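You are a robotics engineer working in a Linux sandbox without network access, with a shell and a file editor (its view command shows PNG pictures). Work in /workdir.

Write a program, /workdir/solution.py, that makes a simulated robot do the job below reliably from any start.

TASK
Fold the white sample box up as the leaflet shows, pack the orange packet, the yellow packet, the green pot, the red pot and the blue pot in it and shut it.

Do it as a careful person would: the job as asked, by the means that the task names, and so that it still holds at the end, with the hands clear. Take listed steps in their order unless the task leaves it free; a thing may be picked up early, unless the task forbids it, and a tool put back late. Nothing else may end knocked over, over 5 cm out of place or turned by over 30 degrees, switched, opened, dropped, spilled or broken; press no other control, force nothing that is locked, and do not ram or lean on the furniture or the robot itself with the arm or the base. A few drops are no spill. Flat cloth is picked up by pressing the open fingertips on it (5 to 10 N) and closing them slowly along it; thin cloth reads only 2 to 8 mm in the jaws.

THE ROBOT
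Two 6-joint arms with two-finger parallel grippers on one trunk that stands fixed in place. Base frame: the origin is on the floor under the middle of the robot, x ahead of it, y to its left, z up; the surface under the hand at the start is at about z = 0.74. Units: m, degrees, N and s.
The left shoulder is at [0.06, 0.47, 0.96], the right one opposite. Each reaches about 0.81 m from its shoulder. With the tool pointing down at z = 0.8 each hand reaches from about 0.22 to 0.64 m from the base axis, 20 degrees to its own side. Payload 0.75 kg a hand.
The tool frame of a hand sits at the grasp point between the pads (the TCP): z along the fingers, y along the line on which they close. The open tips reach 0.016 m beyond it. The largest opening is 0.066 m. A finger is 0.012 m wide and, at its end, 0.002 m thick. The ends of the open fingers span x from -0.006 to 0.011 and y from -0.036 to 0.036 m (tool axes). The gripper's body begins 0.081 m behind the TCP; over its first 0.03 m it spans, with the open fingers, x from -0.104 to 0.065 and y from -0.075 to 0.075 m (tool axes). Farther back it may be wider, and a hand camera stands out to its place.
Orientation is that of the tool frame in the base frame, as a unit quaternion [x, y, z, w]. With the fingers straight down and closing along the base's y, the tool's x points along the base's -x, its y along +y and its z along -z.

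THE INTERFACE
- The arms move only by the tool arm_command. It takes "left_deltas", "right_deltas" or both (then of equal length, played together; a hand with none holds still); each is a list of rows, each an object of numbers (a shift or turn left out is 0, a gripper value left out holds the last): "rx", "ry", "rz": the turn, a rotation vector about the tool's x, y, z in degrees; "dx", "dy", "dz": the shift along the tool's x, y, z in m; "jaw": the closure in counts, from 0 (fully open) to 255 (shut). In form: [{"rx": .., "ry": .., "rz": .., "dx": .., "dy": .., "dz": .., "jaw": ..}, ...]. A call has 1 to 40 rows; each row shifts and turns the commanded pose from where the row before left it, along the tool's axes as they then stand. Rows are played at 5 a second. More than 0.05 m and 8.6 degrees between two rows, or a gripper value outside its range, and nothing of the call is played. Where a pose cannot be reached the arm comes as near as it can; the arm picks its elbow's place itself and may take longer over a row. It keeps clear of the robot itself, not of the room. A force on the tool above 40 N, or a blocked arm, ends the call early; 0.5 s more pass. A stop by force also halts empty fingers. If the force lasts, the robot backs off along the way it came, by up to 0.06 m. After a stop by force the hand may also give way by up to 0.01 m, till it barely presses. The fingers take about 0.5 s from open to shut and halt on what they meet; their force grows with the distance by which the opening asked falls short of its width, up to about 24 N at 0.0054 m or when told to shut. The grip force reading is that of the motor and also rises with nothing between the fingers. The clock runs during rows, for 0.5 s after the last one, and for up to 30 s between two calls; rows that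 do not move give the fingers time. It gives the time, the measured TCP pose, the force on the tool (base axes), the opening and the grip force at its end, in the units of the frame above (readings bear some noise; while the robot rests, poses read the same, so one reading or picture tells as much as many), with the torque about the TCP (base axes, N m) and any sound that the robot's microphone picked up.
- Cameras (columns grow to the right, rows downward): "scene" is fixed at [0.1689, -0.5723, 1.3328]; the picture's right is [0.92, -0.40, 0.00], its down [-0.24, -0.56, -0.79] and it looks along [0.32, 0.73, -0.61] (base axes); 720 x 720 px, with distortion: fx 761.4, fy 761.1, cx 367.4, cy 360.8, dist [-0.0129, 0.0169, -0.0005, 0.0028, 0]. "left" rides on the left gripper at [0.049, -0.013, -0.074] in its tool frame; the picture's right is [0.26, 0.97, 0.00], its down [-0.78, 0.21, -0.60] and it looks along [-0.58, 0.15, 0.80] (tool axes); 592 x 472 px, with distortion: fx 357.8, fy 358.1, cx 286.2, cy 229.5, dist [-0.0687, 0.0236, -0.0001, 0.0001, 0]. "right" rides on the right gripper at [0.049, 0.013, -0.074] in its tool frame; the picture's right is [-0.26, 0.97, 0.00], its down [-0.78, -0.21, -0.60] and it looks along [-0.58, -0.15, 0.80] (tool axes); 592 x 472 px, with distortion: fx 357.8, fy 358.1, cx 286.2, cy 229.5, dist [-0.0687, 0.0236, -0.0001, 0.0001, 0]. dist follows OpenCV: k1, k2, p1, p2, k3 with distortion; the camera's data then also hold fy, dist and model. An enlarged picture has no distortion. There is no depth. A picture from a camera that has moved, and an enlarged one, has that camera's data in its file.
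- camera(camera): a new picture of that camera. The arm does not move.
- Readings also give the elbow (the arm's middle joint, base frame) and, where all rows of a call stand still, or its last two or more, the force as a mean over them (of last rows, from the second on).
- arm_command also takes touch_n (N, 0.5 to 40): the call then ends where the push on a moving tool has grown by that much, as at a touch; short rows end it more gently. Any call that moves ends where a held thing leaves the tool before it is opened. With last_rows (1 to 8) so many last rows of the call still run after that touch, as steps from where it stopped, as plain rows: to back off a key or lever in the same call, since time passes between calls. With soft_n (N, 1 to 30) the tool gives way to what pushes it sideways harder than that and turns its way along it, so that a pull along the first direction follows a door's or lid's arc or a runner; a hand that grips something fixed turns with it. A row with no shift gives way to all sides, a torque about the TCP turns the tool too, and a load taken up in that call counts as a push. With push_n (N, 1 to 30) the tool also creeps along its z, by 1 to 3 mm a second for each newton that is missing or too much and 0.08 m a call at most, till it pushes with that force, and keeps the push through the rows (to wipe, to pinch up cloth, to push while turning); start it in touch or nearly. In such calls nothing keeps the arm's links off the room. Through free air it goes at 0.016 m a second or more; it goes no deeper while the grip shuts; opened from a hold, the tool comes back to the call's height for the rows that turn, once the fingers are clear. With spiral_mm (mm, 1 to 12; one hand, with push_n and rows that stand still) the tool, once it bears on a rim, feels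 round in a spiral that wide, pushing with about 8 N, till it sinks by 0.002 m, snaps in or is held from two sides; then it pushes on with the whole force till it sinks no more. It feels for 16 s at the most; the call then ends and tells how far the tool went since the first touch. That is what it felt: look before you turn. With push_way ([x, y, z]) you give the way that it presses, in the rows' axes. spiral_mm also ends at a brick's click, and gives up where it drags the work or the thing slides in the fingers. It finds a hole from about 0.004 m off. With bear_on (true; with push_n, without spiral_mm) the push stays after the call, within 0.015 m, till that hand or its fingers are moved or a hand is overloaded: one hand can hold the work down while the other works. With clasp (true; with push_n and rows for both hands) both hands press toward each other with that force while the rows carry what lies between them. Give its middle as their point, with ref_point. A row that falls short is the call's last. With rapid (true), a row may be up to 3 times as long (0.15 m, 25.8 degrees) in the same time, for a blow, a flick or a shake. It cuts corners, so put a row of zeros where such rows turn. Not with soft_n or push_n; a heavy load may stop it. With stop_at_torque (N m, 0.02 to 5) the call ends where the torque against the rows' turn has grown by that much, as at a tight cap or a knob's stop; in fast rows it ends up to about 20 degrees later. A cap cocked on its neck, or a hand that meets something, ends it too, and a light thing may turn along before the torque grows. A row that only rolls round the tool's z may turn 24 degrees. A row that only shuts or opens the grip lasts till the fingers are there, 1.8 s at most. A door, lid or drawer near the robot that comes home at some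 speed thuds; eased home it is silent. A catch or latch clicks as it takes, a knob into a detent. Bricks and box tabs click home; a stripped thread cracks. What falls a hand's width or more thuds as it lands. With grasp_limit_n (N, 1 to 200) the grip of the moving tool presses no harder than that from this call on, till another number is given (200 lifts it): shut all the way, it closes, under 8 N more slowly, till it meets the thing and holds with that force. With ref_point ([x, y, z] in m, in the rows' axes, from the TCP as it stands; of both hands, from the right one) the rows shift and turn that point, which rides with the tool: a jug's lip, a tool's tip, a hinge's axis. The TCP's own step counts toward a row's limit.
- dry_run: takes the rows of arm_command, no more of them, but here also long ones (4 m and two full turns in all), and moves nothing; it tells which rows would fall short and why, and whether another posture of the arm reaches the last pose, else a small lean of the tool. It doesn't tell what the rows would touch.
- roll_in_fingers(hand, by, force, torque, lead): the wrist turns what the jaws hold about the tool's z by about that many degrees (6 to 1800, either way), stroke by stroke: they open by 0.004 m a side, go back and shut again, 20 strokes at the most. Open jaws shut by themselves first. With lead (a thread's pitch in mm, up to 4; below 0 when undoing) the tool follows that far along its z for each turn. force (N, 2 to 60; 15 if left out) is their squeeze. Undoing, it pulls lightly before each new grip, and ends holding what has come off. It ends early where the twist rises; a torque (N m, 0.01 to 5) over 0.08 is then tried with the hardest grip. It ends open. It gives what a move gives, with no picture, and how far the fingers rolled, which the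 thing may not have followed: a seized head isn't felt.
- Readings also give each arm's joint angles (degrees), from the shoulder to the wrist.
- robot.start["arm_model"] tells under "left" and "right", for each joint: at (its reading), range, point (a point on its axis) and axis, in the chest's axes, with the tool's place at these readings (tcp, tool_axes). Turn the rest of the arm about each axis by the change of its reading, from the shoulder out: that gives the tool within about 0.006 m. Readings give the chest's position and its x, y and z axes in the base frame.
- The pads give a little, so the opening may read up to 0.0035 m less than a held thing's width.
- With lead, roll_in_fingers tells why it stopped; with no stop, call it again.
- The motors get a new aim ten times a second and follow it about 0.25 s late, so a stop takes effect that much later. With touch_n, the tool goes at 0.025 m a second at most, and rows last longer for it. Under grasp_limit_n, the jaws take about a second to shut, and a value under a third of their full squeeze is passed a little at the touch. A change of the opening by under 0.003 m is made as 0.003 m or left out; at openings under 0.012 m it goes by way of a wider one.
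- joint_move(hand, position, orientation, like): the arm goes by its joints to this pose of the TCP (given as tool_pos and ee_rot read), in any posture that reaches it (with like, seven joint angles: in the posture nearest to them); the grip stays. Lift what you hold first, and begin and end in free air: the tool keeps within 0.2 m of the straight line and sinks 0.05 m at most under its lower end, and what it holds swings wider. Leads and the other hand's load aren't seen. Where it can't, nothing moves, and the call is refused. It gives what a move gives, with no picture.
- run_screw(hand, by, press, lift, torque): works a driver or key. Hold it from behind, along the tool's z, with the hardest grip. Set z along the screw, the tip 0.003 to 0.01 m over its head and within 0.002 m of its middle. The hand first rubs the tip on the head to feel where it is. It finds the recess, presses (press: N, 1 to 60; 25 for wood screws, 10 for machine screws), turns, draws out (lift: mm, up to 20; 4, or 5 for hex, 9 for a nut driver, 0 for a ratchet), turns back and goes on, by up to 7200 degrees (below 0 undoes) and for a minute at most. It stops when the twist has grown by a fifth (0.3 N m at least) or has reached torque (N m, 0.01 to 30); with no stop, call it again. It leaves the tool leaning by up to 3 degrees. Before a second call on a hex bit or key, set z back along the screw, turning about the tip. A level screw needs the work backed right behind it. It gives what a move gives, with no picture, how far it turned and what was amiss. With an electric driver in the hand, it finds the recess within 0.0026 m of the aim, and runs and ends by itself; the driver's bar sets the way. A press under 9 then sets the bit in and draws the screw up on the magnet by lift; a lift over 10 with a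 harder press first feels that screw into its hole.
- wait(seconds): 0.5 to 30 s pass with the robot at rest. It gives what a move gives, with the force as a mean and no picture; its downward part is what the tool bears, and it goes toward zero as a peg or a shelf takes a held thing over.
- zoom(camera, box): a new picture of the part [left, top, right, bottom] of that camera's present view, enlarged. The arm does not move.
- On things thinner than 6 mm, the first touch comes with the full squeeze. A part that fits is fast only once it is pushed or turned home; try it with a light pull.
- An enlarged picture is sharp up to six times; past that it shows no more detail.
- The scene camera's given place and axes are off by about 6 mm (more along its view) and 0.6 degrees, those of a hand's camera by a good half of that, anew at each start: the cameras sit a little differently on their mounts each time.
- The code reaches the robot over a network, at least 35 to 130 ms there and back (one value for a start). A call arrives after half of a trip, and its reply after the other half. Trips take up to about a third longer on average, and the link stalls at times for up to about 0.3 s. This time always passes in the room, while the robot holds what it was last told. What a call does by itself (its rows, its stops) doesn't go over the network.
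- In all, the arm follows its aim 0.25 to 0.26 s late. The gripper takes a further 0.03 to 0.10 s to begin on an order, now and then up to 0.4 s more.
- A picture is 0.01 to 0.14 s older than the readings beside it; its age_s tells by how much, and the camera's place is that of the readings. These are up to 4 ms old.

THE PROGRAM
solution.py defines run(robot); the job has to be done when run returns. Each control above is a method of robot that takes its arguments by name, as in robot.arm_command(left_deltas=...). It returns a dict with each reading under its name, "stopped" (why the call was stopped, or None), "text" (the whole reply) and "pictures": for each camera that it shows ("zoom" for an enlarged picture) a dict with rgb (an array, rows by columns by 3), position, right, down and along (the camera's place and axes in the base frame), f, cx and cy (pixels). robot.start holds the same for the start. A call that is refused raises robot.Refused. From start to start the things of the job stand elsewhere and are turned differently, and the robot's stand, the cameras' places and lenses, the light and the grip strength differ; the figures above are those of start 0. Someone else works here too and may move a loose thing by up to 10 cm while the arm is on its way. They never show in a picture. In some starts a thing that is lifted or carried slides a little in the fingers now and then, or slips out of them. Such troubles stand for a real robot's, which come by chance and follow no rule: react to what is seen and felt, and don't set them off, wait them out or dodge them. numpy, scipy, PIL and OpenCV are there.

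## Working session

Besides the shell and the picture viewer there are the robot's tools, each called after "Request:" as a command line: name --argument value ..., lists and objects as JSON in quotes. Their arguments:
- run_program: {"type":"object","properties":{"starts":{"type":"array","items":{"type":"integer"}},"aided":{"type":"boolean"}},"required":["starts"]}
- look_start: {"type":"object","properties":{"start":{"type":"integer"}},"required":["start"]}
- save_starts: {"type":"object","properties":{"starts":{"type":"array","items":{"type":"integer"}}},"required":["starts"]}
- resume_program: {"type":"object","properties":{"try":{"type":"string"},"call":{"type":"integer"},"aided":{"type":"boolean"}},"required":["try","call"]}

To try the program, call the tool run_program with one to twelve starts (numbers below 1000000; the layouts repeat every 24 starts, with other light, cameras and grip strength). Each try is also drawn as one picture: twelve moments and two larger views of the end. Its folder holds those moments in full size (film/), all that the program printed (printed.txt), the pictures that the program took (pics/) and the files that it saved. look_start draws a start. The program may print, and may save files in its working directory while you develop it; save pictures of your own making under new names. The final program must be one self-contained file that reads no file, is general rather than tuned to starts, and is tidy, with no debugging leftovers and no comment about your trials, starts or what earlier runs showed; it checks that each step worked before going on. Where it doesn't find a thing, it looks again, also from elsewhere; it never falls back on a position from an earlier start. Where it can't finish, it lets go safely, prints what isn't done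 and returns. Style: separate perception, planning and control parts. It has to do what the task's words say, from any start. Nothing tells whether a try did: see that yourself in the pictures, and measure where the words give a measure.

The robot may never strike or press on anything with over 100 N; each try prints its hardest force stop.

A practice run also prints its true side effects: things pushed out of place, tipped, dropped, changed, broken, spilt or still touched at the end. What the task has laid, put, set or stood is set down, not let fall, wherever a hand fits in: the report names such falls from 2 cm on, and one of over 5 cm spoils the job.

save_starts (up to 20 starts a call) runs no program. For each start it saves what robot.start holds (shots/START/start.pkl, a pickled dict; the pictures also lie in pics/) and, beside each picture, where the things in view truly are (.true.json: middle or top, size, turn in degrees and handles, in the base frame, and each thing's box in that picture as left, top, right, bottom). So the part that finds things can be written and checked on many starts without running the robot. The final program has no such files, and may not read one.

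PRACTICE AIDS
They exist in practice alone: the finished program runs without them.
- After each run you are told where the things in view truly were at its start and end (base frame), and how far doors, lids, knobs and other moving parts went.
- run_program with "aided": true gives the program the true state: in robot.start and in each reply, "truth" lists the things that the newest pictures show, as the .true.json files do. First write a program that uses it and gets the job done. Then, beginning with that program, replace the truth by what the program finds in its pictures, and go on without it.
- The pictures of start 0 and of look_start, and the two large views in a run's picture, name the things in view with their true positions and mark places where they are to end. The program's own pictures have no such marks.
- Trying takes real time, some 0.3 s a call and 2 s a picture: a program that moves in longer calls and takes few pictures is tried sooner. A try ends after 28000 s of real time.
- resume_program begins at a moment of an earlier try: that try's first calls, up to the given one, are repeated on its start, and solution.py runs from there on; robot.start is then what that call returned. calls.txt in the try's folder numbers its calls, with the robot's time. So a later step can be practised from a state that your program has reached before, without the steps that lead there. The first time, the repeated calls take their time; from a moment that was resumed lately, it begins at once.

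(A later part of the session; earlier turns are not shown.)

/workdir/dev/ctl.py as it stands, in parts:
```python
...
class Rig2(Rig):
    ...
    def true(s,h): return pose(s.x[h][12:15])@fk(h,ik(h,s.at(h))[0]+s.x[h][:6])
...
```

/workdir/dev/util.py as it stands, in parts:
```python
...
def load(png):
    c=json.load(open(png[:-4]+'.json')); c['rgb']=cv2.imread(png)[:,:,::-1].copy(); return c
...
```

```bash
cd /workdir; cat p/20_box.py; cat p/50_ctl.py; cat p/90_dev.py
```

```text
# ------------------------------------------------------------------------------- the box
# Box axes: u across (to the far side), v toward the front wall, origin under the floor's middle.

CARD = 3.0


class Panel:
    """A panel of the flat blank, hinged on its parent at a point; outward leads to its free edge."""

    def __init__(self, parent, hinge, outward, depth, outline, cut):
        self.parent, self.depth, self.cut = parent, depth, cut
        self.outward = np.array([*outward, 0.0])
        self.hinge = np.array([*hinge, CARD / 2])
        self.outline = np.array(outline, float)


def make_panels():
    """The blank. Each outline runs counter-clockwise; cut marks its sides that are free edges."""

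    def both_halves(half, cut, across):
        outline = half + [(-u, v) for u, v in reversed(half)]
        return outline, cut + across[1] + cut[::-1] + across[0]

    panels = {
        "floor": Panel(None, (0, 0), (0, 1), 0, *both_halves([(101.5, -81.5), (101.5, 81.5)], "-", "--")),
        "front wall": Panel("floor", (0, 81.5), (0, 1), 48.1, *both_halves([(103, 81.5), (102.8, 129.6)], "c", "--")),
        "wall top": Panel("front wall", (0, 129.6), (0, 1), 6.8, *both_halves([(99.3, 129.6), (99.1, 136.4)], "c", "--")),
        "inner wall": Panel("wall top", (0, 136.4), (0, 1), 47, *both_halves([(99.1, 136.4), (96.3, 183.4)], "c", "-c")),
        "back wall": Panel("floor", (0, -81.5), (0, -1), 48, *both_halves([(101.9, -129.5), (101.9, -81.5)], "c", "--")),
        "lid": Panel("back wall", (0, -129.5), (0, -1), 153, *both_halves([(97.2, -282.5), (97.2, -129.5)], "-", "--")),
        "flap": Panel("lid", (0, -282.5), (0, -1), 40.1, *both_halves([(80.9, -322.6), (92.9, -282.5)], "c", "c-")),
    }
    wing = [(97.2, -276.9), (137.4, -260.8), (137.4, -180.1), (129.2, -163.7), (121.1, -151.4), (113.1, -142.7),
            (105.2, -137.6), (97.2, -135.8)]
    front_ear = [(105, 78.2), (148.1, 78.2), (148.2, 118.6), (138, 139), (105, 139)]
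    back_ear = [(105, -134), (138, -134), (148.2, -113.6), (148.1, -78.2), (105, -78.2)]
    for name, m in (("far", 1), ("near", -1)):
        for part, parent, hinge, outward, depth, outline, cut in (
            ("side", "floor", (101.5, 0), (1, 0), 48.5, [(101.5, -80), (150, -80), (150, 80), (101.5, 80)], "-c--"),
            ("front ear", name + " side", (126.5, 78.2), (0, 1), 60.8, front_ear, "-cccc"),
            ("back ear", name + " side", (126.5, -78.2), (0, -1), 55.8, back_ear, "ccc-c"),
            ("wing", "lid", (97.2, -220), (1, 0), 40.2, wing, "ccccccc-"),
        ):
            if m < 0:
                outline, cut = [(-u, v) for u, v in reversed(outline)], cut[-2::-1] + cut[-1]
            panels[f"{name} {part}"] = Panel(parent, (m * hinge[0], hinge[1]), (m * outward[0], outward[1]), depth, outline, cut)
    return panels


PANELS = make_panels()


class Box:
    """Where the box stands (x, y, yaw) and how far each crease is folded."""

    def __init__(self, place, angles=None):
        self.place = np.array(place, float)
        self.angles = {name: 0.0 for name in PANELS if name != "floor"} | (angles or {})

    def changed(self, angles=None, place=None):
        return Box(self.place if place is None else place, self.angles | (angles or {}))

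    def frame(self, name="floor"):
        """Takes flat-blank coordinates on that panel to the base frame."""
        panel = PANELS[name]
        if panel.parent is None:
            return on_table(self.place)
        return self.frame(panel.parent) @ about(panel.hinge, np.cross(panel.outward, Z), self.angles[name])

    def crease(self, name):
        """Frame on the underside of a panel's crease, fixed to its parent: x outward, y along, z up."""
        panel = PANELS[name]
        axes = np.column_stack([panel.outward, np.cross(Z, panel.outward), Z])
        return self.frame(panel.parent) @ pose(panel.hinge * [1, 1, 0], axes)

# =====================================================================================
# Control
# =====================================================================================

JOINT_FRICTION = np.array([0.08, 0.62, 0.42, 0.12, 0.15, 0.10])  # lag of each joint, degrees
JOINT_SAG = np.array([0.0, -0.45, -0.2, 0.1, 0.1, -0.1])
JOINT_STIFFNESS = np.array([70, 250, 200, 30, 80, 15]) * 1000.0  # N mm / rad
ROW_TIME, ROWS_PER_CALL = 0.2, 40


class Setback(Exception):
    """A step did not go as planned."""


class To:
    """A waypoint of one hand: pose, finger opening and downward push; what is left out stays."""

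    def __init__(self, pose=None, width=None, push=None, rows=1):
        self.pose, self.width, self.push, self.rows = pose, width, push, rows


def pause(seconds):
    return To(rows=max(1, round(seconds / ROW_TIME)))


class Arm:
    """One arm's errors of reading and of following, and the rows that make up for them."""

    def __init__(self, hand, reply):
        self.hand = hand
        self.errors = np.zeros(15)  # joint offsets, camera mount twist, base shift
        self.trim, self.nudge, self.drag = JOINT_SAG.copy(), np.zeros(6), np.zeros(6)
        self.push = 0.0
        self.read(reply)
        self.width = self.opening
        self.goal, self.goal_joints, self.sent = self.pose, self.joints, self.reading

    def read(self, reply):
        rotation = Rotation.from_quat(reply[self.hand + "_ee_rot"]).as_matrix()
        self.reading = pose(1000 * np.array(reply[self.hand + "_tool_pos"]), rotation)
        self.joints = inverse(self.hand, self.reading)
        self.opening = 1000 * reply[self.hand + "_grip_width"]
        self.grip = reply[self.hand + "_grasp_force"]
        self.force = np.array(reply[self.hand + "_contact_force"])

    @property
    def pose(self):
        return true_pose(self.hand, self.joints, self.errors)

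    def order(self, goal):
        """The pose to command, so that the tool truly comes to the goal and pushes as asked."""
        q = inverse(self.hand, pose(-self.errors[12:]) @ goal) - self.errors[:6]
        step = wrap(q - self.goal_joints)
        self.nudge *= np.exp(-np.abs(step[:3]).max() / 3)
        self.drag = np.clip(self.drag + step / 0.12, -1, 1)
        self.goal, self.goal_joints = goal, q
        bend = np.degrees(-self.push * jacobian(self.hand, q)[2] / JOINT_STIFFNESS) if self.push else 0
        return forward(self.hand, q + self.trim + self.nudge + JOINT_FRICTION * self.drag + bend)

    def row(self, goal, width, push, moved):
        row = {}
        if moved:
            self.push = push
            target = self.order(goal)
            step = twist_of(inv(self.sent) @ target)
            step *= min(1.0, 49 / (np.linalg.norm(step[:3]) + 1e-9), 8.5 / (np.linalg.norm(step[3:]) + 1e-9))
            self.sent = self.sent @ twist(step)
            row = dict(zip(("dx", "dy", "dz", "rx", "ry", "rz"), map(float, step / [1000, 1000, 1000, 1, 1, 1])))
        if width is not None:
            self.width = width
            row["jaw"] = int(round(np.clip(255 * (1 - width / OPEN), 0, 255)))
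        return row or {"dx": 0.0}

    def correct(self):
        """Takes the remaining position error into the next orders."""
        error = np.zeros(6)
        reach = jacobian(self.hand, self.goal_joints)[:, :3]
        error[:3] = np.degrees(np.linalg.solve(reach.T @ reach + 400 * np.eye(3), reach.T @ self.miss()))
        error = np.clip(error, -1.5, 1.5)
        self.trim += 0.4 * error
        self.nudge = 0.4 * error + 0.6 * self.nudge
        self.drag = np.clip(self.drag + error / 0.25, -1, 1)

    def miss(self):
        return self.goal[:3, 3] - self.pose[:3, 3]

    def restart(self):
        """After a call that ended early, the robot goes on from where the tool stands."""
        self.push, self.goal_joints = 0.0, self.joints
        self.sent = self.order(self.pose)


def true_pose(hand, joints, errors):
    return pose(errors[12:]) @ forward(hand, joints + errors[:6])


class Body:
    """Plays waypoints on both arms and takes pictures."""

    def __init__(self, robot):
        self.robot = robot
        self.arms = {hand: Arm(hand, robot.start) for hand in HANDS}
        self.reply, self.calls = robot.start, 0

    def __getitem__(self, hand):
        return self.arms[hand]

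    def call(self, name, **arguments):
        self.reply = getattr(self.robot, name)(**arguments)
        self.calls += 1
        for arm in self.arms.values():
            if arm.hand + "_tool_pos" in self.reply:
                arm.read(self.reply)
        return self.reply

    def move(self, speed=150.0, swing=35.0, grip=None, **ways):
        """Each hand follows its list of waypoints; the n-th ones of both are reached together."""
        ways = {hand: [w if isinstance(w, To) else To(w) for w in way] for hand, way in ways.items()}
        rows = {hand: [] for hand in ways}
        for points in itertools.zip_longest(*ways.values(), fillvalue=To()):
            count = max(self.rows_for(self[hand], to, speed, swing) for hand, to in zip(ways, points))
            for hand, to in zip(ways, points):
                rows[hand] += self.rows_to(self[hand], to, count)
        options = {} if grip is None else {"grasp_limit_n": grip}
        for first in range(0, len(next(iter(rows.values()))), ROWS_PER_CALL):
            part = {hand + "_deltas": r[first:first + ROWS_PER_CALL] for hand, r in rows.items()}
            reply = self.call("arm_command", **part, **options)
            debug_reply(self)
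            if reply["stopped"] or "out of reach" in reply["text"]:
                for hand in ways:
                    self[hand].restart()
                raise Setback(reply["stopped"] or "a pose was out of reach")

    @staticmethod
    def rows_for(arm, to, speed, swing):
        if to.pose is None:
            return to.rows
        step = twist_of(inv(arm.goal) @ to.pose)
        seconds = max(np.linalg.norm(step[:3]) / speed, np.linalg.norm(step[3:]) / swing)
        return max(to.rows, int(np.ceil(seconds / ROW_TIME - 1e-6)))

    @staticmethod
    def rows_to(arm, to, count):
        start, width, push = arm.goal, arm.width, arm.push
        moved = to.pose is not None or to.push is not None
        rows = []
        for share in np.arange(1, count + 1) / count:
            rows.append(arm.row(start if to.pose is None else blend(start, to.pose, share),
                                None if to.width is None else width + share * (to.width - width),
                                push if to.push is None else push + share * (to.push - push), moved))
        return rows

    def settle(self, hand, tolerance=1.5, tries=4):
        """Works a hand that hangs free onto its goal against sag and friction."""
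        arm = self[hand]
        for _ in range(tries):
            if np.linalg.norm(arm.miss()) < tolerance:
                break
            arm.correct()
            self.move(**{hand: [arm.goal, To()]})

    def wait(self, seconds):
        self.call("wait", seconds=seconds)

import pickle, json, os, sys, time
np.set_printoptions(suppress=True,linewidth=200,precision=2)
TN={'left side':'far side','right side':'near side','left front ear':'far front ear','right front ear':'near front ear','left back ear':'far back ear','right back ear':'near back ear','lid flap':'flap','left lid wing':'far wing','right lid wing':'near wing'}
SHORT={'far side':'SF','near side':'SN','far front ear':'EFF','near front ear':'ENF','far back ear':'EFB','near back ear':'ENB','front wall':'FW','wall top':'WT','inner wall':'IW','back wall':'BW','lid':'LID','flap':'FL','far wing':'WF','near wing':'WN'}
def debug_reply(b):
    extra=[l for l in b.reply['text'].split('\n') if not l.startswith(('t:','left_','right_','chest')) and 'joints allow' not in l]
    if extra: print('   TEXT',b.calls,[e[:260] for e in extra])
def true_parts(reply):
    return {TN.get(t['name'][17:],t['name'][17:]) or 'floor':t for t in reply.get('truth') or [] if t['name'].startswith('white sample box') and 'inside' not in t['name']}
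def true_box(reply,prior):
    P=true_parts(reply); box=prior.changed({k:t['now'] for k,t in P.items() if 'now' in t})
    if 'floor' not in P: return box
    f=P['floor']; p0=np.array([f['centre'][0]*1000,f['centre'][1]*1000,wrap(f['yaw']-180)])
    PV={'lid':(0,-129.5),'flap':(0,-282.5),'front wall':(0,81.5),'back wall':(0,-81.5),'wall top':(0,129.6),'inner wall':(0,136.4),'far side':(101.5,0),'near side':(-101.5,0)}
    def res(p):
        b=box.changed(place=p); out=[p-p0]
        for k,uv in PV.items():
            if k in P: out.append(apply(b.frame(k),[*uv,1.5])[:2]-np.array(P[k]['pivot'][:2])*1000)
        return np.concatenate(out)
    return box.changed(place=least_squares(res,p0).x)
def angles_text(reply):
    P=true_parts(reply); f=P.get('floor')
    return ' '.join('%s=%.0f'%(SHORT[k],t['now']) for k,t in P.items() if 'now' in t and abs(t['now'])>1.2)+(' @%.0f,%.0f,%.0f,%.0f'%(f['centre'][0]*1000,f['centre'][1]*1000,f['centre'][2]*1000-740,wrap(f['yaw']-180))+(' tilt%d'%f['tilt'] if f['tilt'] else '') if f else '')
def say(b,tag,h,F=None,side=0):
    a=b[h]; F=np.eye(4) if F is None else F; R=F[:3,:3].T
    print('%-10s'%tag,h[0],'tip',apply(inv(F)@a.pose,fingertip(side,a.opening)).round(1),'miss',(R@a.miss()).round(0),'F',(R@a.force).round(0),'w%.1f g%.0f'%(a.opening,a.grip),angles_text(b.reply))
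def save_state(obj,name,calls):
    pickle.dump(obj,open(name+'.pkl','wb')); print('saved',name,'call',calls)
```

```bash
cd /workdir; cat dev/vis.py dev/cal.py dev/sheet.py dev/util.py
```

```text
HALF=np.array([(0,183.4),(38.5,183.4),(40.5,186.4),(72,186.4),(74,183.4),(96.3,183.4),(99.3,132),(102.8,131.5),(103,85),(101.5,80),(105,80),(105,139),(138,139),(148.2,118.6),(148.1,80),(150,80),(150,-80),(148.1,-80),(148.2,-113.6),(138,-134),(105,-134),(105,-80),(101.9,-80),(101.9,-130.5),(98.5,-130.5),(98.5,-136.1),(105.2,-137.6),(113.1,-142.7),(121.1,-151.4),(129.2,-163.7),(137.4,-180.1),(137.4,-260.8),(98.5,-276.4),(97.8,-282.8),(92.9,-282.7),(80.9,-322.6),(0,-322.6)])/1000
SLOT=np.array([(37.5,77.3),(37.5,72.8),(75,72.8),(75,77.3),(37.5,77.3)])/1000
def flat_edges(step=0.004,half=None,slot=None):
    P=[];D=[];N=[];I=[];k=0
    for poly in (HALF if half is None else half,SLOT if slot is None else slot):
        for a,b in zip(poly[:-1],poly[1:]):
            L=np.linalg.norm(b-a); d=(b-a)/L; k+=1
            if L<0.006: continue
            for t in np.linspace(0.002,L-0.002,max(2,int(L/step))):
                for m in (1,-1):
                    p=a+t*d; P.append((m*p[0],p[1],0.003)); D.append((m*d[0],d[1],0)); N.append((-m*d[1],d[0],0)); I.append((k-1,t/L))
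    return np.array(P),np.array(D),np.array(N),np.array(I)
def cam_pose(pic):
    u,_,vt=np.linalg.svd(np.column_stack([pic['right'],pic['down'],pic['along']])); return pose(pic['position'],u@vt)
def pixels(pic,Q):
    z=np.maximum(Q[...,2],1e-3); x=Q[...,0]/z; y=Q[...,1]/z
    if pic.get('dist') is not None:
        k1,k2,p1,p2,k3=pic['dist']; r2=np.minimum(x*x+y*y,2); s=1+k1*r2+k2*r2*r2+k3*r2**3
        x,y=x*s+2*p1*x*y+p2*(r2+2*x*x), y*s+p1*(r2+2*y*y)+2*p2*x*y
    return np.stack([pic['f']*x+pic['cx'],pic.get('fy',pic['f'])*y+pic['cy']],-1)
def project(pic,C,P): return pixels(pic,app(inv(C),P))
def sample(img,uv,border=0):
    uv=uv.astype(np.float32); return cv2.remap(img,uv[...,0],uv[...,1],cv2.INTER_LINEAR,borderValue=border)
def twist(x): return pose(x[:3],rotv(x[3:6]))
def prep(pic):
    rgb=cv2.GaussianBlur(pic['rgb'],(0,0),0.7).astype(np.float32)
    white=rgb.min(2); top=np.percentile(white,90)
    dark=((rgb.max(2)<0.42*top)&(rgb[...,0]<1.25*rgb[...,2]+4)).astype(np.uint8)
    dark=cv2.dilate(cv2.morphologyEx(dark,cv2.MORPH_OPEN,np.ones((9,9),np.uint8)),np.ones((9,9),np.uint8))
    return white/top,(1-dark).astype(np.float32)
def find_edges(pic,im,C,P,D,N,reach):
    white,free=im
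    uv=project(pic,C,P); t=project(pic,C,P+1e-3*D)-uv; t/=np.linalg.norm(t,axis=1,keepdims=True)+1e-9
    n=t[:,::-1]*[1,-1]; o=((project(pic,C,P+1e-3*N)-uv)*n).sum(1); n*=np.sign(o)[:,None]
    s=np.arange(-reach-2,reach+2.01,0.5); line=uv[:,None]+s[None,:,None]*n[:,None]
    prof=sum(sample(white,line+k*t[:,None]) for k in (-1.5,0,1.5))/3
    ok=sample(free,line)>0.99
    g=(prof[:,:-4]-prof[:,4:]); lg=g/(prof[:,:-4]+0.1); good=ok[:,:-4]&ok[:,4:]&(prof[:,:-4]>0.35)
    sc=np.where(good,np.minimum(lg,0.3)+0.3*g,0)*(1-0.5*(np.abs(s[2:-2])/(reach+1))**1)
    peak=np.zeros_like(good); peak[:,1:-1]=(g[:,1:-1]>=g[:,2:])&(g[:,1:-1]>=g[:,:-2])&good[:,2:]&good[:,:-2]
    sc=sc*peak; k=np.clip(sc.argmax(1),1,sc.shape[1]-2); i=np.arange(len(k))
    d=s[2:-2][k]+0.25*(g[i,k+1]-g[i,k-1])/(2*g[i,k]-g[i,k+1]-g[i,k-1]+1e-9)
    vis=ok[:,len(s)//2]&(app(inv(C),P)[:,2]>0.03)
    return vis&(sc[i,k]>0.12), uv+np.clip(d,-reach-2,reach+2)[:,None]*n, n, vis, np.abs(o)
def fit_cam(pic,C,E,reaches=(30,20,12,6,3,3),sig=(0.02,0.1)):
    P,D,N=E[:3]; im=prep(pic); x=np.zeros(6); W=np.diag([1/sig[0]]*3+[1/sig[1]]*3)
    for reach in reaches:
        ok,q,n,vis,ppm=find_edges(pic,im,C@twist(x),P,D,N,reach)
        f=lambda x:((project(pic,C@twist(x),P[ok])-q[ok])*n[ok]).sum(1)
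        for it in range(4):
            r=f(x); J=np.column_stack([(f(x+1e-6*e)-r)/1e-6 for e in np.eye(6)])
            w=1/(1+(r/max(0.5,reach/6))**2)/3
            H=J.T@(w[:,None]*J)+W@W; x=x-np.linalg.solve(H,J.T@(w*r)+W@W@x)
    r=f(x)
    return dict(C=C@twist(x),ok=ok,r=r,vis=vis,ppm=ppm,H=H,q=q,n=n)
from scipy.optimize import least_squares
LINK_TO_TOOL=np.array([[0,0,1.],[0,1,0],[-1,0,0]])
def fk(hand,q):
    R=turn(Z,q[0])@turn(Y,q[1]); p=SH[hand]+R@[0.06,0,0.3]; R=R@turn(Y,q[2]-90); p=p+R@[FORE,0,0]
    R=R@turn(X,q[3])@turn(Y,q[4])@turn(X,q[5]); return pose(p+R@[WR,0,0],R@LINK_TO_TOOL)
def joints(r,h):
    return np.array(r[h+'_joint angles'])[[0,1,3,4,5,6]]*([-1,1,1,-1,1,-1] if h=='left' else 1)
def warp(h,q,x): return pose(x[12:15])@fk(h,q+x[:6])@inv(fk(h,q))
def planar(b): return pose([b[0],b[1],0.74],turn(Z,b[2]))
class Rig(Arms):
    """commands and readings in the true frame"""
    def __init__(s,robot,state=None):
        super().__init__(robot); s.x={h:np.zeros(15) for h in HANDS}; s.views=[]; s.B=None; s.truth=robot.start.get('truth')
        if state: s.__dict__.update(pickle.load(open(state,'rb')))
    def save(s,name):
        pickle.dump({k:v for k,v in s.__dict__.items() if k not in('robot','last')},open(name+'.pkl','wb')); print('saved',name,'call',s.calls)
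    def true(s,h): return warp(h,joints(s.last,h),s.x[h])@s.at(h)
    def aim(s,h):
        k=ik(h,s.cmd[h]); return warp(h,k[0] if k else joints(s.last,h),s.x[h])@s.cmd[h]
    def order(s,h,T):
        k=ik(h,pose(-s.x[h][12:15])@T)
        if k is None: raise Exception('out of reach %s %s'%(h,T[:3,3]))
        return inv(warp(h,k[0]-s.x[h][:6],s.x[h]))@T
    def go(s,left=None,right=None,**opt):
        w={h:[s.order(h,T) if isinstance(T,np.ndarray) else T for T in (v if isinstance(v,list) else [v])] for h,v in (('left',left),('right',right)) if v is not None}
        return s.move(**w,**opt)
    def settle(s,h,T,tol=0.001,tries=4):
        C=T.copy()
        for k in range(tries):
            e=T[:3,3]-s.true(h)[:3,3]
            if np.linalg.norm(e)<tol: break
            C[:3,3]+=e*(0.9 if k==0 else 0.7); s.go(**{h:[C,None]})
        return T[:3,3]-s.true(h)[:3,3]
    def cam(s,h,pic): return warp(h,joints(s.last,h),s.x[h])@cam_pose(pic)@twist(s.x[h][6:12])
    def sight(s,h):
        pic=s.look(h); F=fit_cam(pic,inv(s.B)@s.cam(h,pic),flat_edges(),sig=(0.05,0.2))
        good=F['ok'].sum()>80 and (abs(F['r'])<1).sum()>0.75*F['vis'].sum()
        if good: s.views.append(dict(h=h,q=joints(s.last,h),Cr=cam_pose(pic),C=F['C'],L=np.linalg.inv(np.linalg.cholesky(np.linalg.inv(F['H']*10)+np.diag([0.0003**2]*3+[0.001**2]*3)))))
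        return good
    def calibrate(s):
        sig=np.r_[[.5,.5,.5,2,2,2],[.003]*3,[.006]*3,[.003]*3]; b0=np.array([*s.B[:2,3],np.degrees(np.arctan2(s.B[1,0],s.B[0,0]))])
        def f(v):
            x={'left':v[:15]*sig,'right':v[15:30]*sig}; B=planar(b0+v[30:]*[.05,.05,10]); out=[v]
            for w in s.views:
                D=inv(B@w['C'])@warp(w['h'],w['q'],x[w['h']])@w['Cr']@twist(x[w['h']][6:12]); out.append(w['L']@np.r_[D[:3,3],logr(D[:3,:3])])
            return np.concatenate(out)
        r=least_squares(f,np.zeros(33)); v=r.x; s.x={'left':v[:15]*sig,'right':v[15:30]*sig}; s.B=planar(b0+v[30:]*[.05,.05,10])
        return r.cost
    def angles(s):
        return ' '.join('%s=%.0f'%(SHORT.get(t['name'][17:],t['name'][17:]),t['now']) for t in s.last.get('truth',[]) if 'now' in t and 'white' in t['name'] and abs(t['now'])>0.7)
    def say(s,tag,h):
        T=inv(s.B)@s.true(h); b=thing(s.last.get('truth'),'white sample box')
        print(tag,'tip',(app(T,[0.004,0,0.016])*1000).round(1),'lag',((s.aim(h)[:3,3]-s.true(h)[:3,3])*1000).round(0),'F',s.last[h+'_contact_force'],'w',s.last[h+'_grip_width'],s.last['stopped'] or '',s.angles(),(b['centre'],b['yaw'],b['tilt']) if b else '')
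SHORT={'left side':'SF','right side':'SN','left front ear':'EFF','right front ear':'ENF','left back ear':'EFB','right back ear':'ENB','front wall':'FW','wall top':'WT','inner wall':'IW','back wall':'BW','lid':'LID','lid flap':'FL','left lid wing':'WF','right lid wing':'WN'}
PARK={'left':pose([0.33,0.40,1.03],tool(-10)),'right':pose([0.33,-0.38,1.03],tool(10))}
def survey(a):
    for h in HANDS:
        sg=1 if h=='left' else -1
        c=app(a.B,[0,0.03 if h=='left' else -0.17,0]); az=np.degrees(np.arctan2(*(c[:2]-SH[h][:2])[::-1]))
        for yaw,lean,tow,z in ((0,0,0,0.95),(-70,10,0,0.90),(-30,30,70,0.86),(40,30,-70,0.88),(80,10,0,0.86),(0,35,0,0.92),(10,-15,0,0.84)):
            R=tool(az+sg*yaw,lean,az+sg*tow); look=R@np.array([-.58,0,.8]); look[2]=min(look[2],-0.6)
            p=c+look*(z-0.74)/look[2]; p[0]=np.clip(p[0],0.28,0.45); T=pose(p,R)
            while (ik(h,T) or (0,1))[1]>0.585: T[:2,3]-=0.01*unit(p[:2]-SH[h][:2])
            a.move(**{h:[T,None]})
            if a.sight(h) and len(a.views)%2: a.calibrate()
        a.move(**{h:PARK[h]})
    print('cal',len(a.views),a.calibrate(),a.B[:2,3],np.degrees(np.arctan2(a.B[1,0],a.B[0,0])))
    for h in HANDS: print(h,a.x[h][:6].round(2),(a.x[h][6:]*1000).round(1))
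def tipat(B,p,R,off=(0.004,0,0.016)):
    """tool pose with the fingertip at p (mm, box frame), R in the box frame"""
    return B@pose(np.asarray(p)/1000,R)@pose(-np.asarray(off))
np.set_printoptions(suppress=True,linewidth=200,precision=3)
def jaw(mm): return int(round(np.clip(255*(1-mm/66),0,255)))
def snap(a,name,cams=('scene',),at=(0,0,0),half=0.2):
    for c in cams:
        if c=='scene':
            sc=a.sc if hasattr(a,'sc') else a.look('scene'); a.sc=sc; C=cam_pose(sc); P=app(a.B,np.asarray(at)/1000); uv=project(sc,C,P); r=half*sc['f']/np.linalg.norm(P-C[:3,3])
            p=a.zoom('scene',np.clip([uv[0]-r,uv[1]-r,uv[0]+r,uv[1]+r],0,720))
        else: p=a.look(c)
        a.nsnap=getattr(a,'nsnap',0)+1
        cv2.imwrite('s%03d_%s_%s.jpg'%(a.nsnap,name,c),p['rgb'][:,:,::-1])
import sys,glob,cv2,numpy as np,os
d=sorted(glob.glob('/workdir/runs/*'),key=os.path.getmtime)[-1] if len(sys.argv)<2 or sys.argv[1]=='-' else glob.glob('/workdir/runs/'+sys.argv[1]+'*')[0]
pat=sys.argv[2] if len(sys.argv)>2 else ''; S=int(sys.argv[3]) if len(sys.argv)>3 else 400
import re
fs=[f for f in sorted(glob.glob(d+'/s[0-9]*.jpg')) if re.search(pat,os.path.basename(f))]
ims=[]
for f in fs:
    im=cv2.imread(f); k=S/max(im.shape[:2]); im=cv2.resize(im,None,fx=k,fy=k,interpolation=cv2.INTER_AREA); o=np.zeros((S,S,3),np.uint8); o[:im.shape[0],:im.shape[1]]=im[:S,:S]
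    cv2.putText(o,os.path.basename(f)[1:-4],(3,14),0,0.45,(0,0,255),1); ims.append(o)
n=min(len(ims),1600//S)
if ims:
    ims+=[ims[0]*0]*(-len(ims)%n); cv2.imwrite('/workdir/a.jpg',np.vstack([np.hstack(ims[i:i+n]) for i in range(0,len(ims),n)]))
print(d,len(fs))
if len(sys.argv)<=2 or len(sys.argv)>4: print(open(d+'/out.txt').read())
import numpy as np, cv2, json, pickle, glob
def proj(c,P):
    P=np.asarray(P,float); d=P-np.asarray(c['position'])
    z=d@np.asarray(c['along']); x=d@np.asarray(c['right'])/z; y=d@np.asarray(c['down'])/z
    if c.get('dist') is not None:
        k1,k2,p1,p2,k3=c['dist']; r2=np.minimum(x*x+y*y,3); s=1+k1*r2+k2*r2*r2+k3*r2**3
        x,y=x*s+2*p1*x*y+p2*(r2+2*x*x), y*s+p1*(r2+2*y*y)+2*p2*x*y
    return np.stack([c['f']*x+c['cx'],c.get('fy',c['f'])*y+c['cy']],-1)
def load(png):
    c=json.load(open(png[:-4]+'.json')); c['rgb']=cv2.imread(png)[:,:,::-1].copy(); return c
def ortho(c,o,ex,ey,w,h,res):
    j,i=np.meshgrid(np.arange(w),np.arange(h))
    P=np.asarray(o)+j[...,None]*res*np.asarray(ex)+i[...,None]*res*np.asarray(ey)
    uv=proj(c,P).astype(np.float32)
    return cv2.remap(c['rgb'],uv[...,0],uv[...,1],cv2.INTER_LINEAR)
```

View /workdir/start0/pics/000_scene.png

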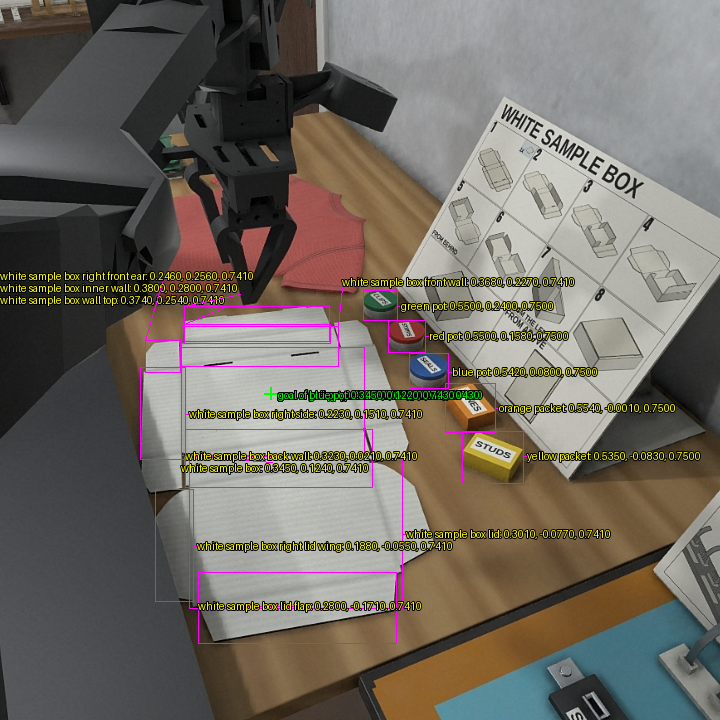

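```bash
cd /workdir; cat dev/e13.py; ls runs/021_start6; cat runs/021_start6/out.txt | head -60; python3 - <<'E'
import json
for t in json.load(open('shots/6/pics/000_scene.true.json')) if True else []:
    print(t)
E
```

```text
def row(D): return dict(zip(('dx','dy','dz','rx','ry','rz'),map(float,np.r_[D[:3,3],np.degrees(logr(D[:3,:3]))])))
def run(robot):
    a=Rig2(robot,'/workdir/runs/006_start6/cal.pkl'); h='left'
    def test(Ts,show=0):
        A=a.cmd[h]; rows=[]
        for T in Ts: rows.append(row(inv(A)@T)); A=T
        t=time.time(); r=robot.dry_run(**{h+'_deltas':rows})
        if show: print(r.keys(),r['text'],time.time()-t)
        return r['text']
    def minx(R,z,y,off,w=0):
        Ts=[pose([0.36,y,0.9],R)]+[pose([x,y,z],R)@pose(-np.array(off)) for x in np.arange(0.30,0.11,-0.005)]
        return test(Ts)
    test([pose([0.36,0.1,0.9],tool(-90)),pose([0.2,0.1,0.756],tool(-90))],1)
    import re
    for j in (0,255):
      a.move(left=[j,None,None,None])
      for name,R in (('-90',tool(-90)),('-90 lean y20',tool(-90,20,-90)),('-90 lean y-20',tool(-90,20,90)),('-90 in10',tool(-90,10,180)),('-90 out10',tool(-90,10,0)),('90',tool(90)),('0',tool(0)),('-60',tool(-60)),('-120',tool(-120))):
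        for z in (0.74,0.76,0.78):
            t=minx(R,z,0.12,(0,0,0.016)); m=re.search(r'row (\d+)',t)
            print(j,name,z,'%.3f'%(0.30-0.005*(int(m.group(1))-3)) if m else None,t[:150] if z==0.74 else '')
calls.txt
film
film.png
out.txt
printed.txt
solution.py
dict_keys(['stopped', 'text', 'left hand would fall short', 'pictures']) left hand would fall short: row 2 (row 2: the arm would meet the robot's body; short by 0.043 m and 0.0 degrees; no clear posture reaches the last pose from here) 0.10707736015319824
0 -90 0.74 0.245 left hand would fall short: row 14, 15, 16, 17, 18, 19, 20, 21, 22, 23, 24, 25, 26, 27, 28, 29, 30, 31, 32, 33, 34, 35, 36, 37, 38, 39 (row 14: the ar
0 -90 0.76 0.235 
0 -90 0.78 0.230 
0 -90 lean y20 0.74 0.250 left hand would fall short: row 13, 14, 15, 16, 17, 18, 19, 20, 21, 22, 23, 24, 25, 26, 27, 28, 29, 30, 31, 32, 33, 34, 35, 36, 37, 38, 39 (row 13: th
0 -90 lean y20 0.76 0.235 
0 -90 lean y20 0.78 0.235 
0 -90 lean y-20 0.74 0.250 left hand would fall short: row 13, 14, 15, 16, 17, 18, 19, 20, 21, 22, 23, 24, 25, 26, 27, 28, 29, 30, 31, 32, 33, 34, 35, 36, 37, 38, 39 (row 13: th
0 -90 lean y-20 0.76 0.235 
0 -90 lean y-20 0.78 0.230 
0 -90 in10 0.74 0.220 left hand would fall short: row 19, 20, 21, 22, 23, 24, 25, 26, 27, 28, 29, 30, 31, 32, 33, 34, 35, 36, 37, 38, 39 (row 19: the arm would meet the rob
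0 -90 in10 0.76 0.220 
0 -90 in10 0.78 0.220 
0 -90 out10 0.74 0.265 left hand would fall short: row 10, 11, 12, 13, 14, 15, 16, 17, 18, 19, 20, 21, 22, 23, 24, 25, 26, 27, 28, 29, 30, 31, 32, 33, 34, 35, 36, 37, 38, 39
0 -90 out10 0.76 0.245 
0 -90 out10 0.78 0.240 
0 90 0.74 0.250 left hand would fall short: row 13, 14, 15, 16, 17, 18, 19, 20, 21, 22, 23, 24, 25, 26, 27, 28, 29, 30, 31, 32, 33, 34, 35, 36, 37, 38, 39 (row 13: th
0 90 0.76 0.235 
0 90 0.78 0.230 
0 0 0.74 0.230 left hand would fall short: row 17, 18, 19, 20, 21, 22, 23, 24, 25, 26, 27, 28, 29, 30, 31, 32, 33, 34, 35, 36, 37, 38, 39 (row 17: the arm would meet
0 0 0.76 0.200 
0 0 0.78 0.195 
0 -60 0.74 0.245 left hand would fall short: row 14, 15, 16, 17, 18, 19, 20, 21, 22, 23, 24, 25, 26, 27, 28, 29, 30, 31, 32, 33, 34, 35, 36, 37, 38, 39 (row 14: the ar
0 -60 0.76 0.240 
0 -60 0.78 0.230 
0 -120 0.74 0.245 left hand would fall short: row 14, 15, 16, 17, 18, 19, 20, 21, 22, 23, 24, 25, 26, 27, 28, 29, 30, 31, 32, 33, 34, 35, 36, 37, 38, 39 (row 14: the ar
0 -120 0.76 0.240 
0 -120 0.78 0.230 
255 -90 0.74 0.245 left hand would fall short: row 14, 15, 16, 17, 18, 19, 20, 21, 22, 23, 24, 25, 26, 27, 28, 29, 30, 31, 32, 33, 34, 35, 36, 37, 38, 39 (row 14: the ar
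255 -90 0.76 0.200 
255 -90 0.78 0.195 
255 -90 lean y20 0.74 0.250 left hand would fall short: row 13, 14, 15, 16, 17, 18, 19, 20, 21, 22, 23, 24, 25, 26, 27, 28, 29, 30, 31, 32, 33, 34, 35, 36, 37, 38, 39 (row 13: th
255 -90 lean y20 0.76 0.200 
255 -90 lean y20 0.78 0.200 
255 -90 lean y-20 0.74 0.250 left hand would fall short: row 13, 14, 15, 16, 17, 18, 19, 20, 21, 22, 23, 24, 25, 26, 27, 28, 29, 30, 31, 32, 33, 34, 35, 36, 37, 38, 39 (row 13: th
255 -90 lean y-20 0.76 0.200 
255 -90 lean y-20 0.78 0.200 
255 -90 in10 0.74 0.185 left hand would fall short: row 26, 27, 28, 29, 30, 31, 32, 33, 34, 35, 36, 37, 38, 39 (row 26: the arm would meet the robot's body; short by 0.008 m 
255 -90 in10 0.76 0.185 
255 -90 in10 0.78 0.185 
255 -90 out10 0.74 0.265 left hand would fall short: row 10, 11, 12, 13, 14, 15, 16, 17, 18, 19, 20, 21, 22, 23, 24, 25, 26, 27, 28, 29, 30, 31, 32, 33, 34, 35, 36, 37, 38, 39
255 -90 out10 0.76 0.210 
255 -90 out10 0.78 0.205 
255 90 0.74 0.250 left hand would fall short: row 13, 14, 15, 16, 17, 18, 19, 20, 21, 22, 23, 24, 25, 26, 27, 28, 29, 30, 31, 32, 33, 34, 35, 36, 37, 38, 39 (row 13: th
255 90 0.76 0.200 
255 90 0.78 0.195 
255 0 0.74 0.230 left hand would fall short: row 17, 18, 19, 20, 21, 22, 23, 24, 25, 26, 27, 28, 29, 30, 31, 32, 33, 34, 35, 36, 37, 38, 39 (row 17: the arm would meet
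255 0 0.76 0.200 
255 0 0.78 0.195 
255 -60 0.74 0.245 left hand would fall short: row 14, 15, 16, 17, 18, 19, 20, 21, 22, 23, 24, 25, 26, 27, 28, 29, 30, 31, 32, 33, 34, 35, 36, 37, 38, 39 (row 14: the ar
255 -60 0.76 0.210 
255 -60 0.78 0.200 
255 -120 0.74 0.245 left hand would fall short: row 14, 15, 16, 17, 18, 19, 20, 21, 22, 23, 24, 25, 26, 27, 28, 29, 30, 31, 32, 33, 34, 35, 36, 37, 38, 39 (row 14: the ar
255 -120 0.76 0.210 
255 -120 0.78 0.200 
time_s
things
```

```bash
cd /workdir; cat dev/e12.py; cat runs/020_start6/out.txt | head -50; python3 - <<'E'
import json
d=json.load(open('shots/6/pics/000_scene.true.json'))
for t in d['things']:
    print(json.dumps(t)[:420])
E
```

```text
def run(robot):
    a=Rig2(robot,'/workdir/runs/019_start6/end.pkl'); h='left'; a.look('scene'); a.B=box_true(a.truth)
    for g in HANDS: a.trim[g]=np.array([0,-0.45,-0.2,0.1,0.1,-0.1]); a.resync(g)
    def P(u,z,roll,w): return tipat(a.B,[u,45,z],turn(Y,roll)@tool(-90),(0.004,w/2000,0.016))
    for top,hold in ((150,0.5),(165,0.5),(178,0.5),(178,15)):
        sB=52; ub=-101.5+sB
        a.go(left=[P(ub-15,70,15,66),P(ub-12,25,15,66),P(ub,10,15,66),None]); a.settle(h); a.say('hover',h)
        a.go(left=[P(ub,3,15,66),Press(0,0,-8),Press(0,0,-14),None],speed=0.03); a.say('press',h,(0.004,.033,0.016))
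        for th in [x for x in (95,110,125,140,150,165,178) if x<=top]:
            t=np.radians(th); r=35; d=np.array([sB+r*np.cos(t)+1.5*np.sin(t),r*np.sin(t)-1.5*np.cos(t)-1.5]); w=np.hypot(*d); roll=np.degrees(np.arctan2(d[1],d[0]))
            a.go(left=[blend(a.goal[h],P(ub,3,roll,w),0.5),jaw(w),P(ub,3,roll,w)],spin=20,grasp_limit_n=200); a.say('th%d w%.0f roll%.0f'%(th,w,roll),h,(0.004,w/2000,0.016))
        a.idle(hold); snap(a,'t',('left',))
        a.go(left=[Press(0,0,0),P(ub,25,30,w),0,P(ub-10,50,30,66),P(ub-10,70,15,66)]); a.say('away',h); a.idle(2); a.say('2s',h); a.B=box_true(a.last['truth'])
    a.save('end')
hover tip [-81.7  44.4  18.9] err [ 0.  1. -0.] F [-3.1, 4.7, 2.5] w 65.7 0.0  SN=80 SF=1 ([0.383, -0.016, 0.742], -177.0, 0) 
press tip [-47.8  43.2   3. ] err [-1.  1.  0.] F [1.1, -3.1, 17.1] w 65.1 0.1  SN=80 SF=1 ([0.383, -0.016, 0.741], -177.0, 0) 
th95 w61 roll34 tip [-47.7  43.5   3.1] err [-1.  1.  0.] F [-2.7, 1.5, 19.1] w 58.8 0.1  SN=99 SF=1 ([0.383, -0.015, 0.741], -177.0, 0) 
th110 w52 roll38 tip [-49.   43.9   3.1] err [0. 1. 0.] F [-4.7, 3.3, 22.1] w 50.1 0.0  SN=110 SF=1 ([0.383, -0.015, 0.741], -177.0, 0) 
th125 w43 roll40 tip [-50.1  44.1   3.2] err [2. 1. 0.] F [-3.5, 2.5, 21.6] w 41.7 0.1  SN=121 SF=1 ([0.383, -0.015, 0.741], -177.0, 0) 
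th140 w34 roll40 tip [-53.1  45.    3.4] err [ 4. -0. -0.] F [-3.7, 1.8, 20.5] w 33.3 0.1  SN=130 SF=1 ([0.382, -0.015, 0.741], -177.0, 0) 
th150 w28 roll38 tip [-59.6  45.1   3.4] err [10.  0. -0.] F [-1.3, -1.5, 15.9] w 27.0 0.0  SN=133 ENF=-1 ENB=-1 SF=1 ([0.383, -0.015, 0.741], -177.0, 0) 
away tip [-96.3  46.2  75.2] err [ 5. -1.  3.] F [4.3, -6.1, -1.0] w 65.7 0.1  SN=80 ENF=-1 ENB=-1 ([0.407, -0.019, 0.742], 180.0, 0) 
2s tip [-95.6  47.   75.3] err [ 4. -2.  3.] F [4.3, -5.2, -1.0] w 65.7 0.1  SN=80 ENF=-1 ENB=-1 ([0.407, -0.019, 0.742], 180.0, 0) 
hover tip [-81.5  44.   18. ] err [0. 1. 1.] F [-3.7, 3.8, 1.3] w 65.7 0.0  SN=80 ENF=-1 ENB=-1 ([0.407, -0.019, 0.742], 180.0, 0) 
press tip [-47.5  44.8   2.9] err [-1.  0.  1.] F [-3.0, 2.7, 19.7] w 64.5 0.1  SN=80 ENF=-1 ENB=-1 ([0.407, -0.019, 0.741], 180.0, 0) 
th95 w61 roll34 tip [-47.8  44.8   3. ] err [-1.  0.  1.] F [-3.3, 2.1, 20.3] w 59.4 0.1  SN=98 ENF=-1 ENB=-1 ([0.407, -0.019, 0.741], 180.0, 0) 
   TEXT 191 ['left hand out of reach, approached as far as the arm can: row 1 (row 1: joint 2 at its end (1 is at the shoulder); short by 0.003 m and 1.0 degrees)']
th110 w52 roll38 tip [-51.2  44.8   5.2] err [0. 0. 0.] F [-2.8, 0.0, 20.3] w 59.4 0.0  SN=98 ENF=-1 ENB=-1 ([0.407, -0.019, 0.741], 180.0, 0) 
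Traceback (most recent call last):
  File "solution.py", line 294, in run
    try: _run(robot)
         ~~~~^^^^^^^
  File "solution.py", line 285, in run
    a.go(left=[blend(a.goal[h],P(ub,3,roll,w),0.5),jaw(w),P(ub,3,roll,w)],spin=20,grasp_limit_n=200); a.say('th%d w%.0f roll%.0f'%(th,w,roll),h,(0.004,w/2000,0.016))
    ~~~~^^^^^^^^^^^^^^^^^^^^^^^^^^^^^^^^^^^^^^^^^^^^^^^^^^^^^^^^^^^^^^^^^^^^^^^^^^^^^^^^^^^^^^^^^^^^
  File "solution.py", line 253, in go
    out+=[s.order(h,blend(A,w,(k+1)/n)) for k in range(n)]; s.goal[h]=w
          ~~~~~~~^^^^^^^^^^^^^^^^^^^^^^
  File "solution.py", line 241, in order
    q=s.q_of(h,T); s.nudge[h]*=np.exp(-np.abs(wrap(q-s.qg[h]))[:3].max()/3); s.slip[h]=np.clip(s.slip[h]+wrap(q-s.qg[h])/0.12,-1,1); s.qg[h]=q
  File "solution.py", line 237, in q_of
    if k is None: raise Exception('out of reach %s %s'%(h,T[:3,3]))
                  ^^^^^^^^^^^^^^^^^^^^^^^^^^^^^^^^^^^^^^^^^^^^^^^^^
Exception: out of reach left [0.349 0.022 0.77 ]
{"name": "white sample box", "centre": [0.389, 0.011, 0.741], "size": [0.203, 0.163, 0.003], "yaw": -177.0, "tilt": 0, "foot_top_z": [0.74, 0.743], "box": [251, 333, 445, 473]}
{"name": "orange packet", "centre": [0.598, -0.048, 0.75], "size": [0.055, 0.036, 0.021], "yaw": -99.0, "tilt": 0, "foot_top_z": [0.74, 0.761], "box": [490, 359, 533, 404]}
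{"name": "white sample box inside", "top": [0.389, 0.01, 0.743], "size": [0.176, 0.126], "yaw": -177.0}
{"name": "yellow packet", "centre": [0.607, -0.196, 0.75], "size": [0.055, 0.036, 0.021], "yaw": -97.0, "tilt": 0, "foot_top_z": [0.74, 0.761], "box": [553, 441, 604, 493]}
{"name": "green pot", "centre": [0.554, 0.194, 0.75], "size": [0.048, 0.048, 0.021], "yaw": -89.0, "tilt": 0, "foot_top_z": [0.74, 0.761], "box": [391, 260, 424, 290]}
{"name": "red pot", "centre": [0.6, 0.108, 0.75], "size": [0.048, 0.048, 0.021], "yaw": -102.0, "tilt": 0, "foot_top_z": [0.74, 0.761], "box": [444, 288, 478, 320]}
{"name": "blue pot", "centre": [0.596, 0.031, 0.75], "size": [0.048, 0.048, 0.021], "yaw": -80.0, "tilt": 0, "foot_top_z": [0.74, 0.761], "box": [465, 323, 500, 358]}
{"name": "white sample box wall top", "centre": [0.382, 0.144, 0.741], "moves": "turns", "axis": [1.0, 0.06, 0.0], "pivot": [0.382, 0.141, 0.741], "now": -0.0, "shut_open": [90.0, 0.0], "box": [242, 309, 373, 353]}
{"name": "white sample box inner wall", "centre": [0.38, 0.171, 0.741], "handles": [[0.379, 0.187, 0.741]], "moves": "turns", "axis": [1.0, 0.06, 0.0], "pivot": [0.382, 0.148, 0.741], "now": 0.0, "shut_open": [90.0, 0.0], "box": [233, 293, 372, 351]}
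{"name": "white sample box front wall", "centre": [0.383, 0.117, 0.741], "moves": "turns", "axis": [1.0, 0.06, 0.0], "pivot": [0.385, 0.093, 0.741], "now": -0.0, "shut_open": [90.0, 0.0], "box": [240, 311, 389, 378]}
{"name": "white sample box right front ear", "centre": [0.258, 0.112, 0.741], "handles": [[0.261, 0.135, 0.741]], "moves": "turns", "axis": [1.0, 0.06, 0.0], "pivot": [0.259, 0.082, 0.741], "now": -0.0, "shut_open": [90.0, 0.0], "box": [229, 350, 251, 383]}
{"name": "white sample box back wall", "centre": [0.395, -0.094, 0.741], "moves": "turns", "axis": [-1.0, -0.06, 0.0], "pivot": [0.394, -0.07, 0.741], "now": -0.0, "shut_open": [90.0, 0.0], "box": [295, 416, 464, 504]}
{"name": "white sample box right back ear", "centre": [0.27, -0.101, 0.741], "handles": [[0.275, -0.121, 0.741]], "moves": "turns", "axis": [-1.0, -0.06, 0.0], "pivot": [0.268, -0.074, 0.741], "now": 0.0, "shut_open": [90.0, 0.0], "box": [258, 470, 309, 518]}
{"name": "white sample box lid", "centre": [0.401, -0.195, 0.741], "moves": "turns", "axis": [-1.0, -0.06, 0.0], "pivot": [0.396, -0.118, 0.741], "now": 0.0, "shut_open": [90.0, 0.0], "box": [314, 445, 528, 619]}
{"name": "white sample box right lid wing", "centre": [0.286, -0.204, 0.741], "handles": [[0.273, -0.216, 0.741]], "moves": "turns", "axis": [-0.06, 1.0, 0.0], "pivot": [0.304, -0.2, 0.741], "now": 0.0, "shut_open": [90.0, 0.0], "box": [297, 506, 365, 616]}
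{"name": "white sample box right side", "centre": [0.264, 0.004, 0.741], "moves": "turns", "axis": [-0.06, 1.0, 0.0], "pivot": [0.288, 0.006, 0.741], "now": 0.0, "shut_open": [90.0, 0.0], "box": [233, 380, 295, 484]}
```

```bash
cd /workdir; ls -la m*.jpg a.png b.png pics | head -30; ls runs/006_start6 runs/006_start6/pics | head -60; cat runs/006_start6/calls.txt | cut -c1-100 | head -50
```

```text
-rw-r--r-- 1 agent agent 1089171 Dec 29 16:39 a.png
-rw-r--r-- 1 agent agent 1425185 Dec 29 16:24 b.png
-rw-r--r-- 1 agent agent  930465 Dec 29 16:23 m0.jpg
-rw-r--r-- 1 agent agent  887597 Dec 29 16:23 m1.jpg
-rw-r--r-- 1 agent agent  968655 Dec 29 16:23 m2.jpg
-rw-r--r-- 1 agent agent  923722 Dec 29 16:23 m3.jpg

pics:
total 8
drwxr-xr-x 2 agent agent 4096 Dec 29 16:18 .
drwxr-xr-x 9 agent agent 4096 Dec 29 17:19 ..
runs/006_start6:
cal.pkl
calls.txt
film
film.png
out.txt
pics
printed.txt
shots.pkl
solution.py

runs/006_start6/pics:
000_left.json
000_left.png
000_right.json
000_right.png
000_scene.json
000_scene.png
004_left.json
004_left.png
006_left.json
006_left.png
008_left.json
008_left.png
011_left.json
011_left.png
013_left.json
013_left.png
016_left.json
016_left.png
018_left.json
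018_left.png
022_right.json
022_right.png
024_right.json
024_right.png
027_right.json
027_right.png
029_right.json
029_right.png
032_right.json
032_right.png
034_right.json
034_right.png
037_right.json
037_right.png
039_scene.json
039_scene.png
042_zoom.json
042_zoom.png
045_zoom.json
045_zoom.png
047_zoom.json
047_zoom.png
1 2.6 s arm_command
2 5.2 s arm_command
3 5.2 s camera
4 7.9 s arm_command
5 8.0 s camera
6 10.0 s arm_command
7 10.1 s camera
8 13.5 s arm_command
9 13.5 s camera
10 15.6 s arm_command
11 15.6 s camera
12 18.9 s arm_command
13 19.0 s camera
14 21.4 s arm_command
15 21.5 s camera
16 25.0 s arm_command
17 27.0 s arm_command
18 27.1 s camera
19 29.7 s arm_command
20 29.8 s camera
21 32.2 s arm_command
22 32.3 s camera
23 35.5 s arm_command
24 35.6 s camera
25 38.1 s arm_command
26 38.4 s camera
27 41.4 s arm_command
28 41.5 s camera
29 44.5 s arm_command
30 44.6 s camera
31 47.2 s arm_command
32 47.9 s camera
33 51.5 s arm_command
34 52.5 s arm_command
35 52.5 s zoom
36 56.1 s arm_command
37 56.1 s zoom
38 60.5 s arm_command
39 60.6 s zoom
40 63.2 s arm_command
41 64.2 s arm_command
42 65.1 s arm_command
43 66.1 s arm_command
44 67.1 s arm_command
45 68.0 s arm_command
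46 69.0 s arm_command
47 70.0 s arm_command
48 71.0 s arm_command
49 71.9 s arm_command
50 72.9 s arm_command
```

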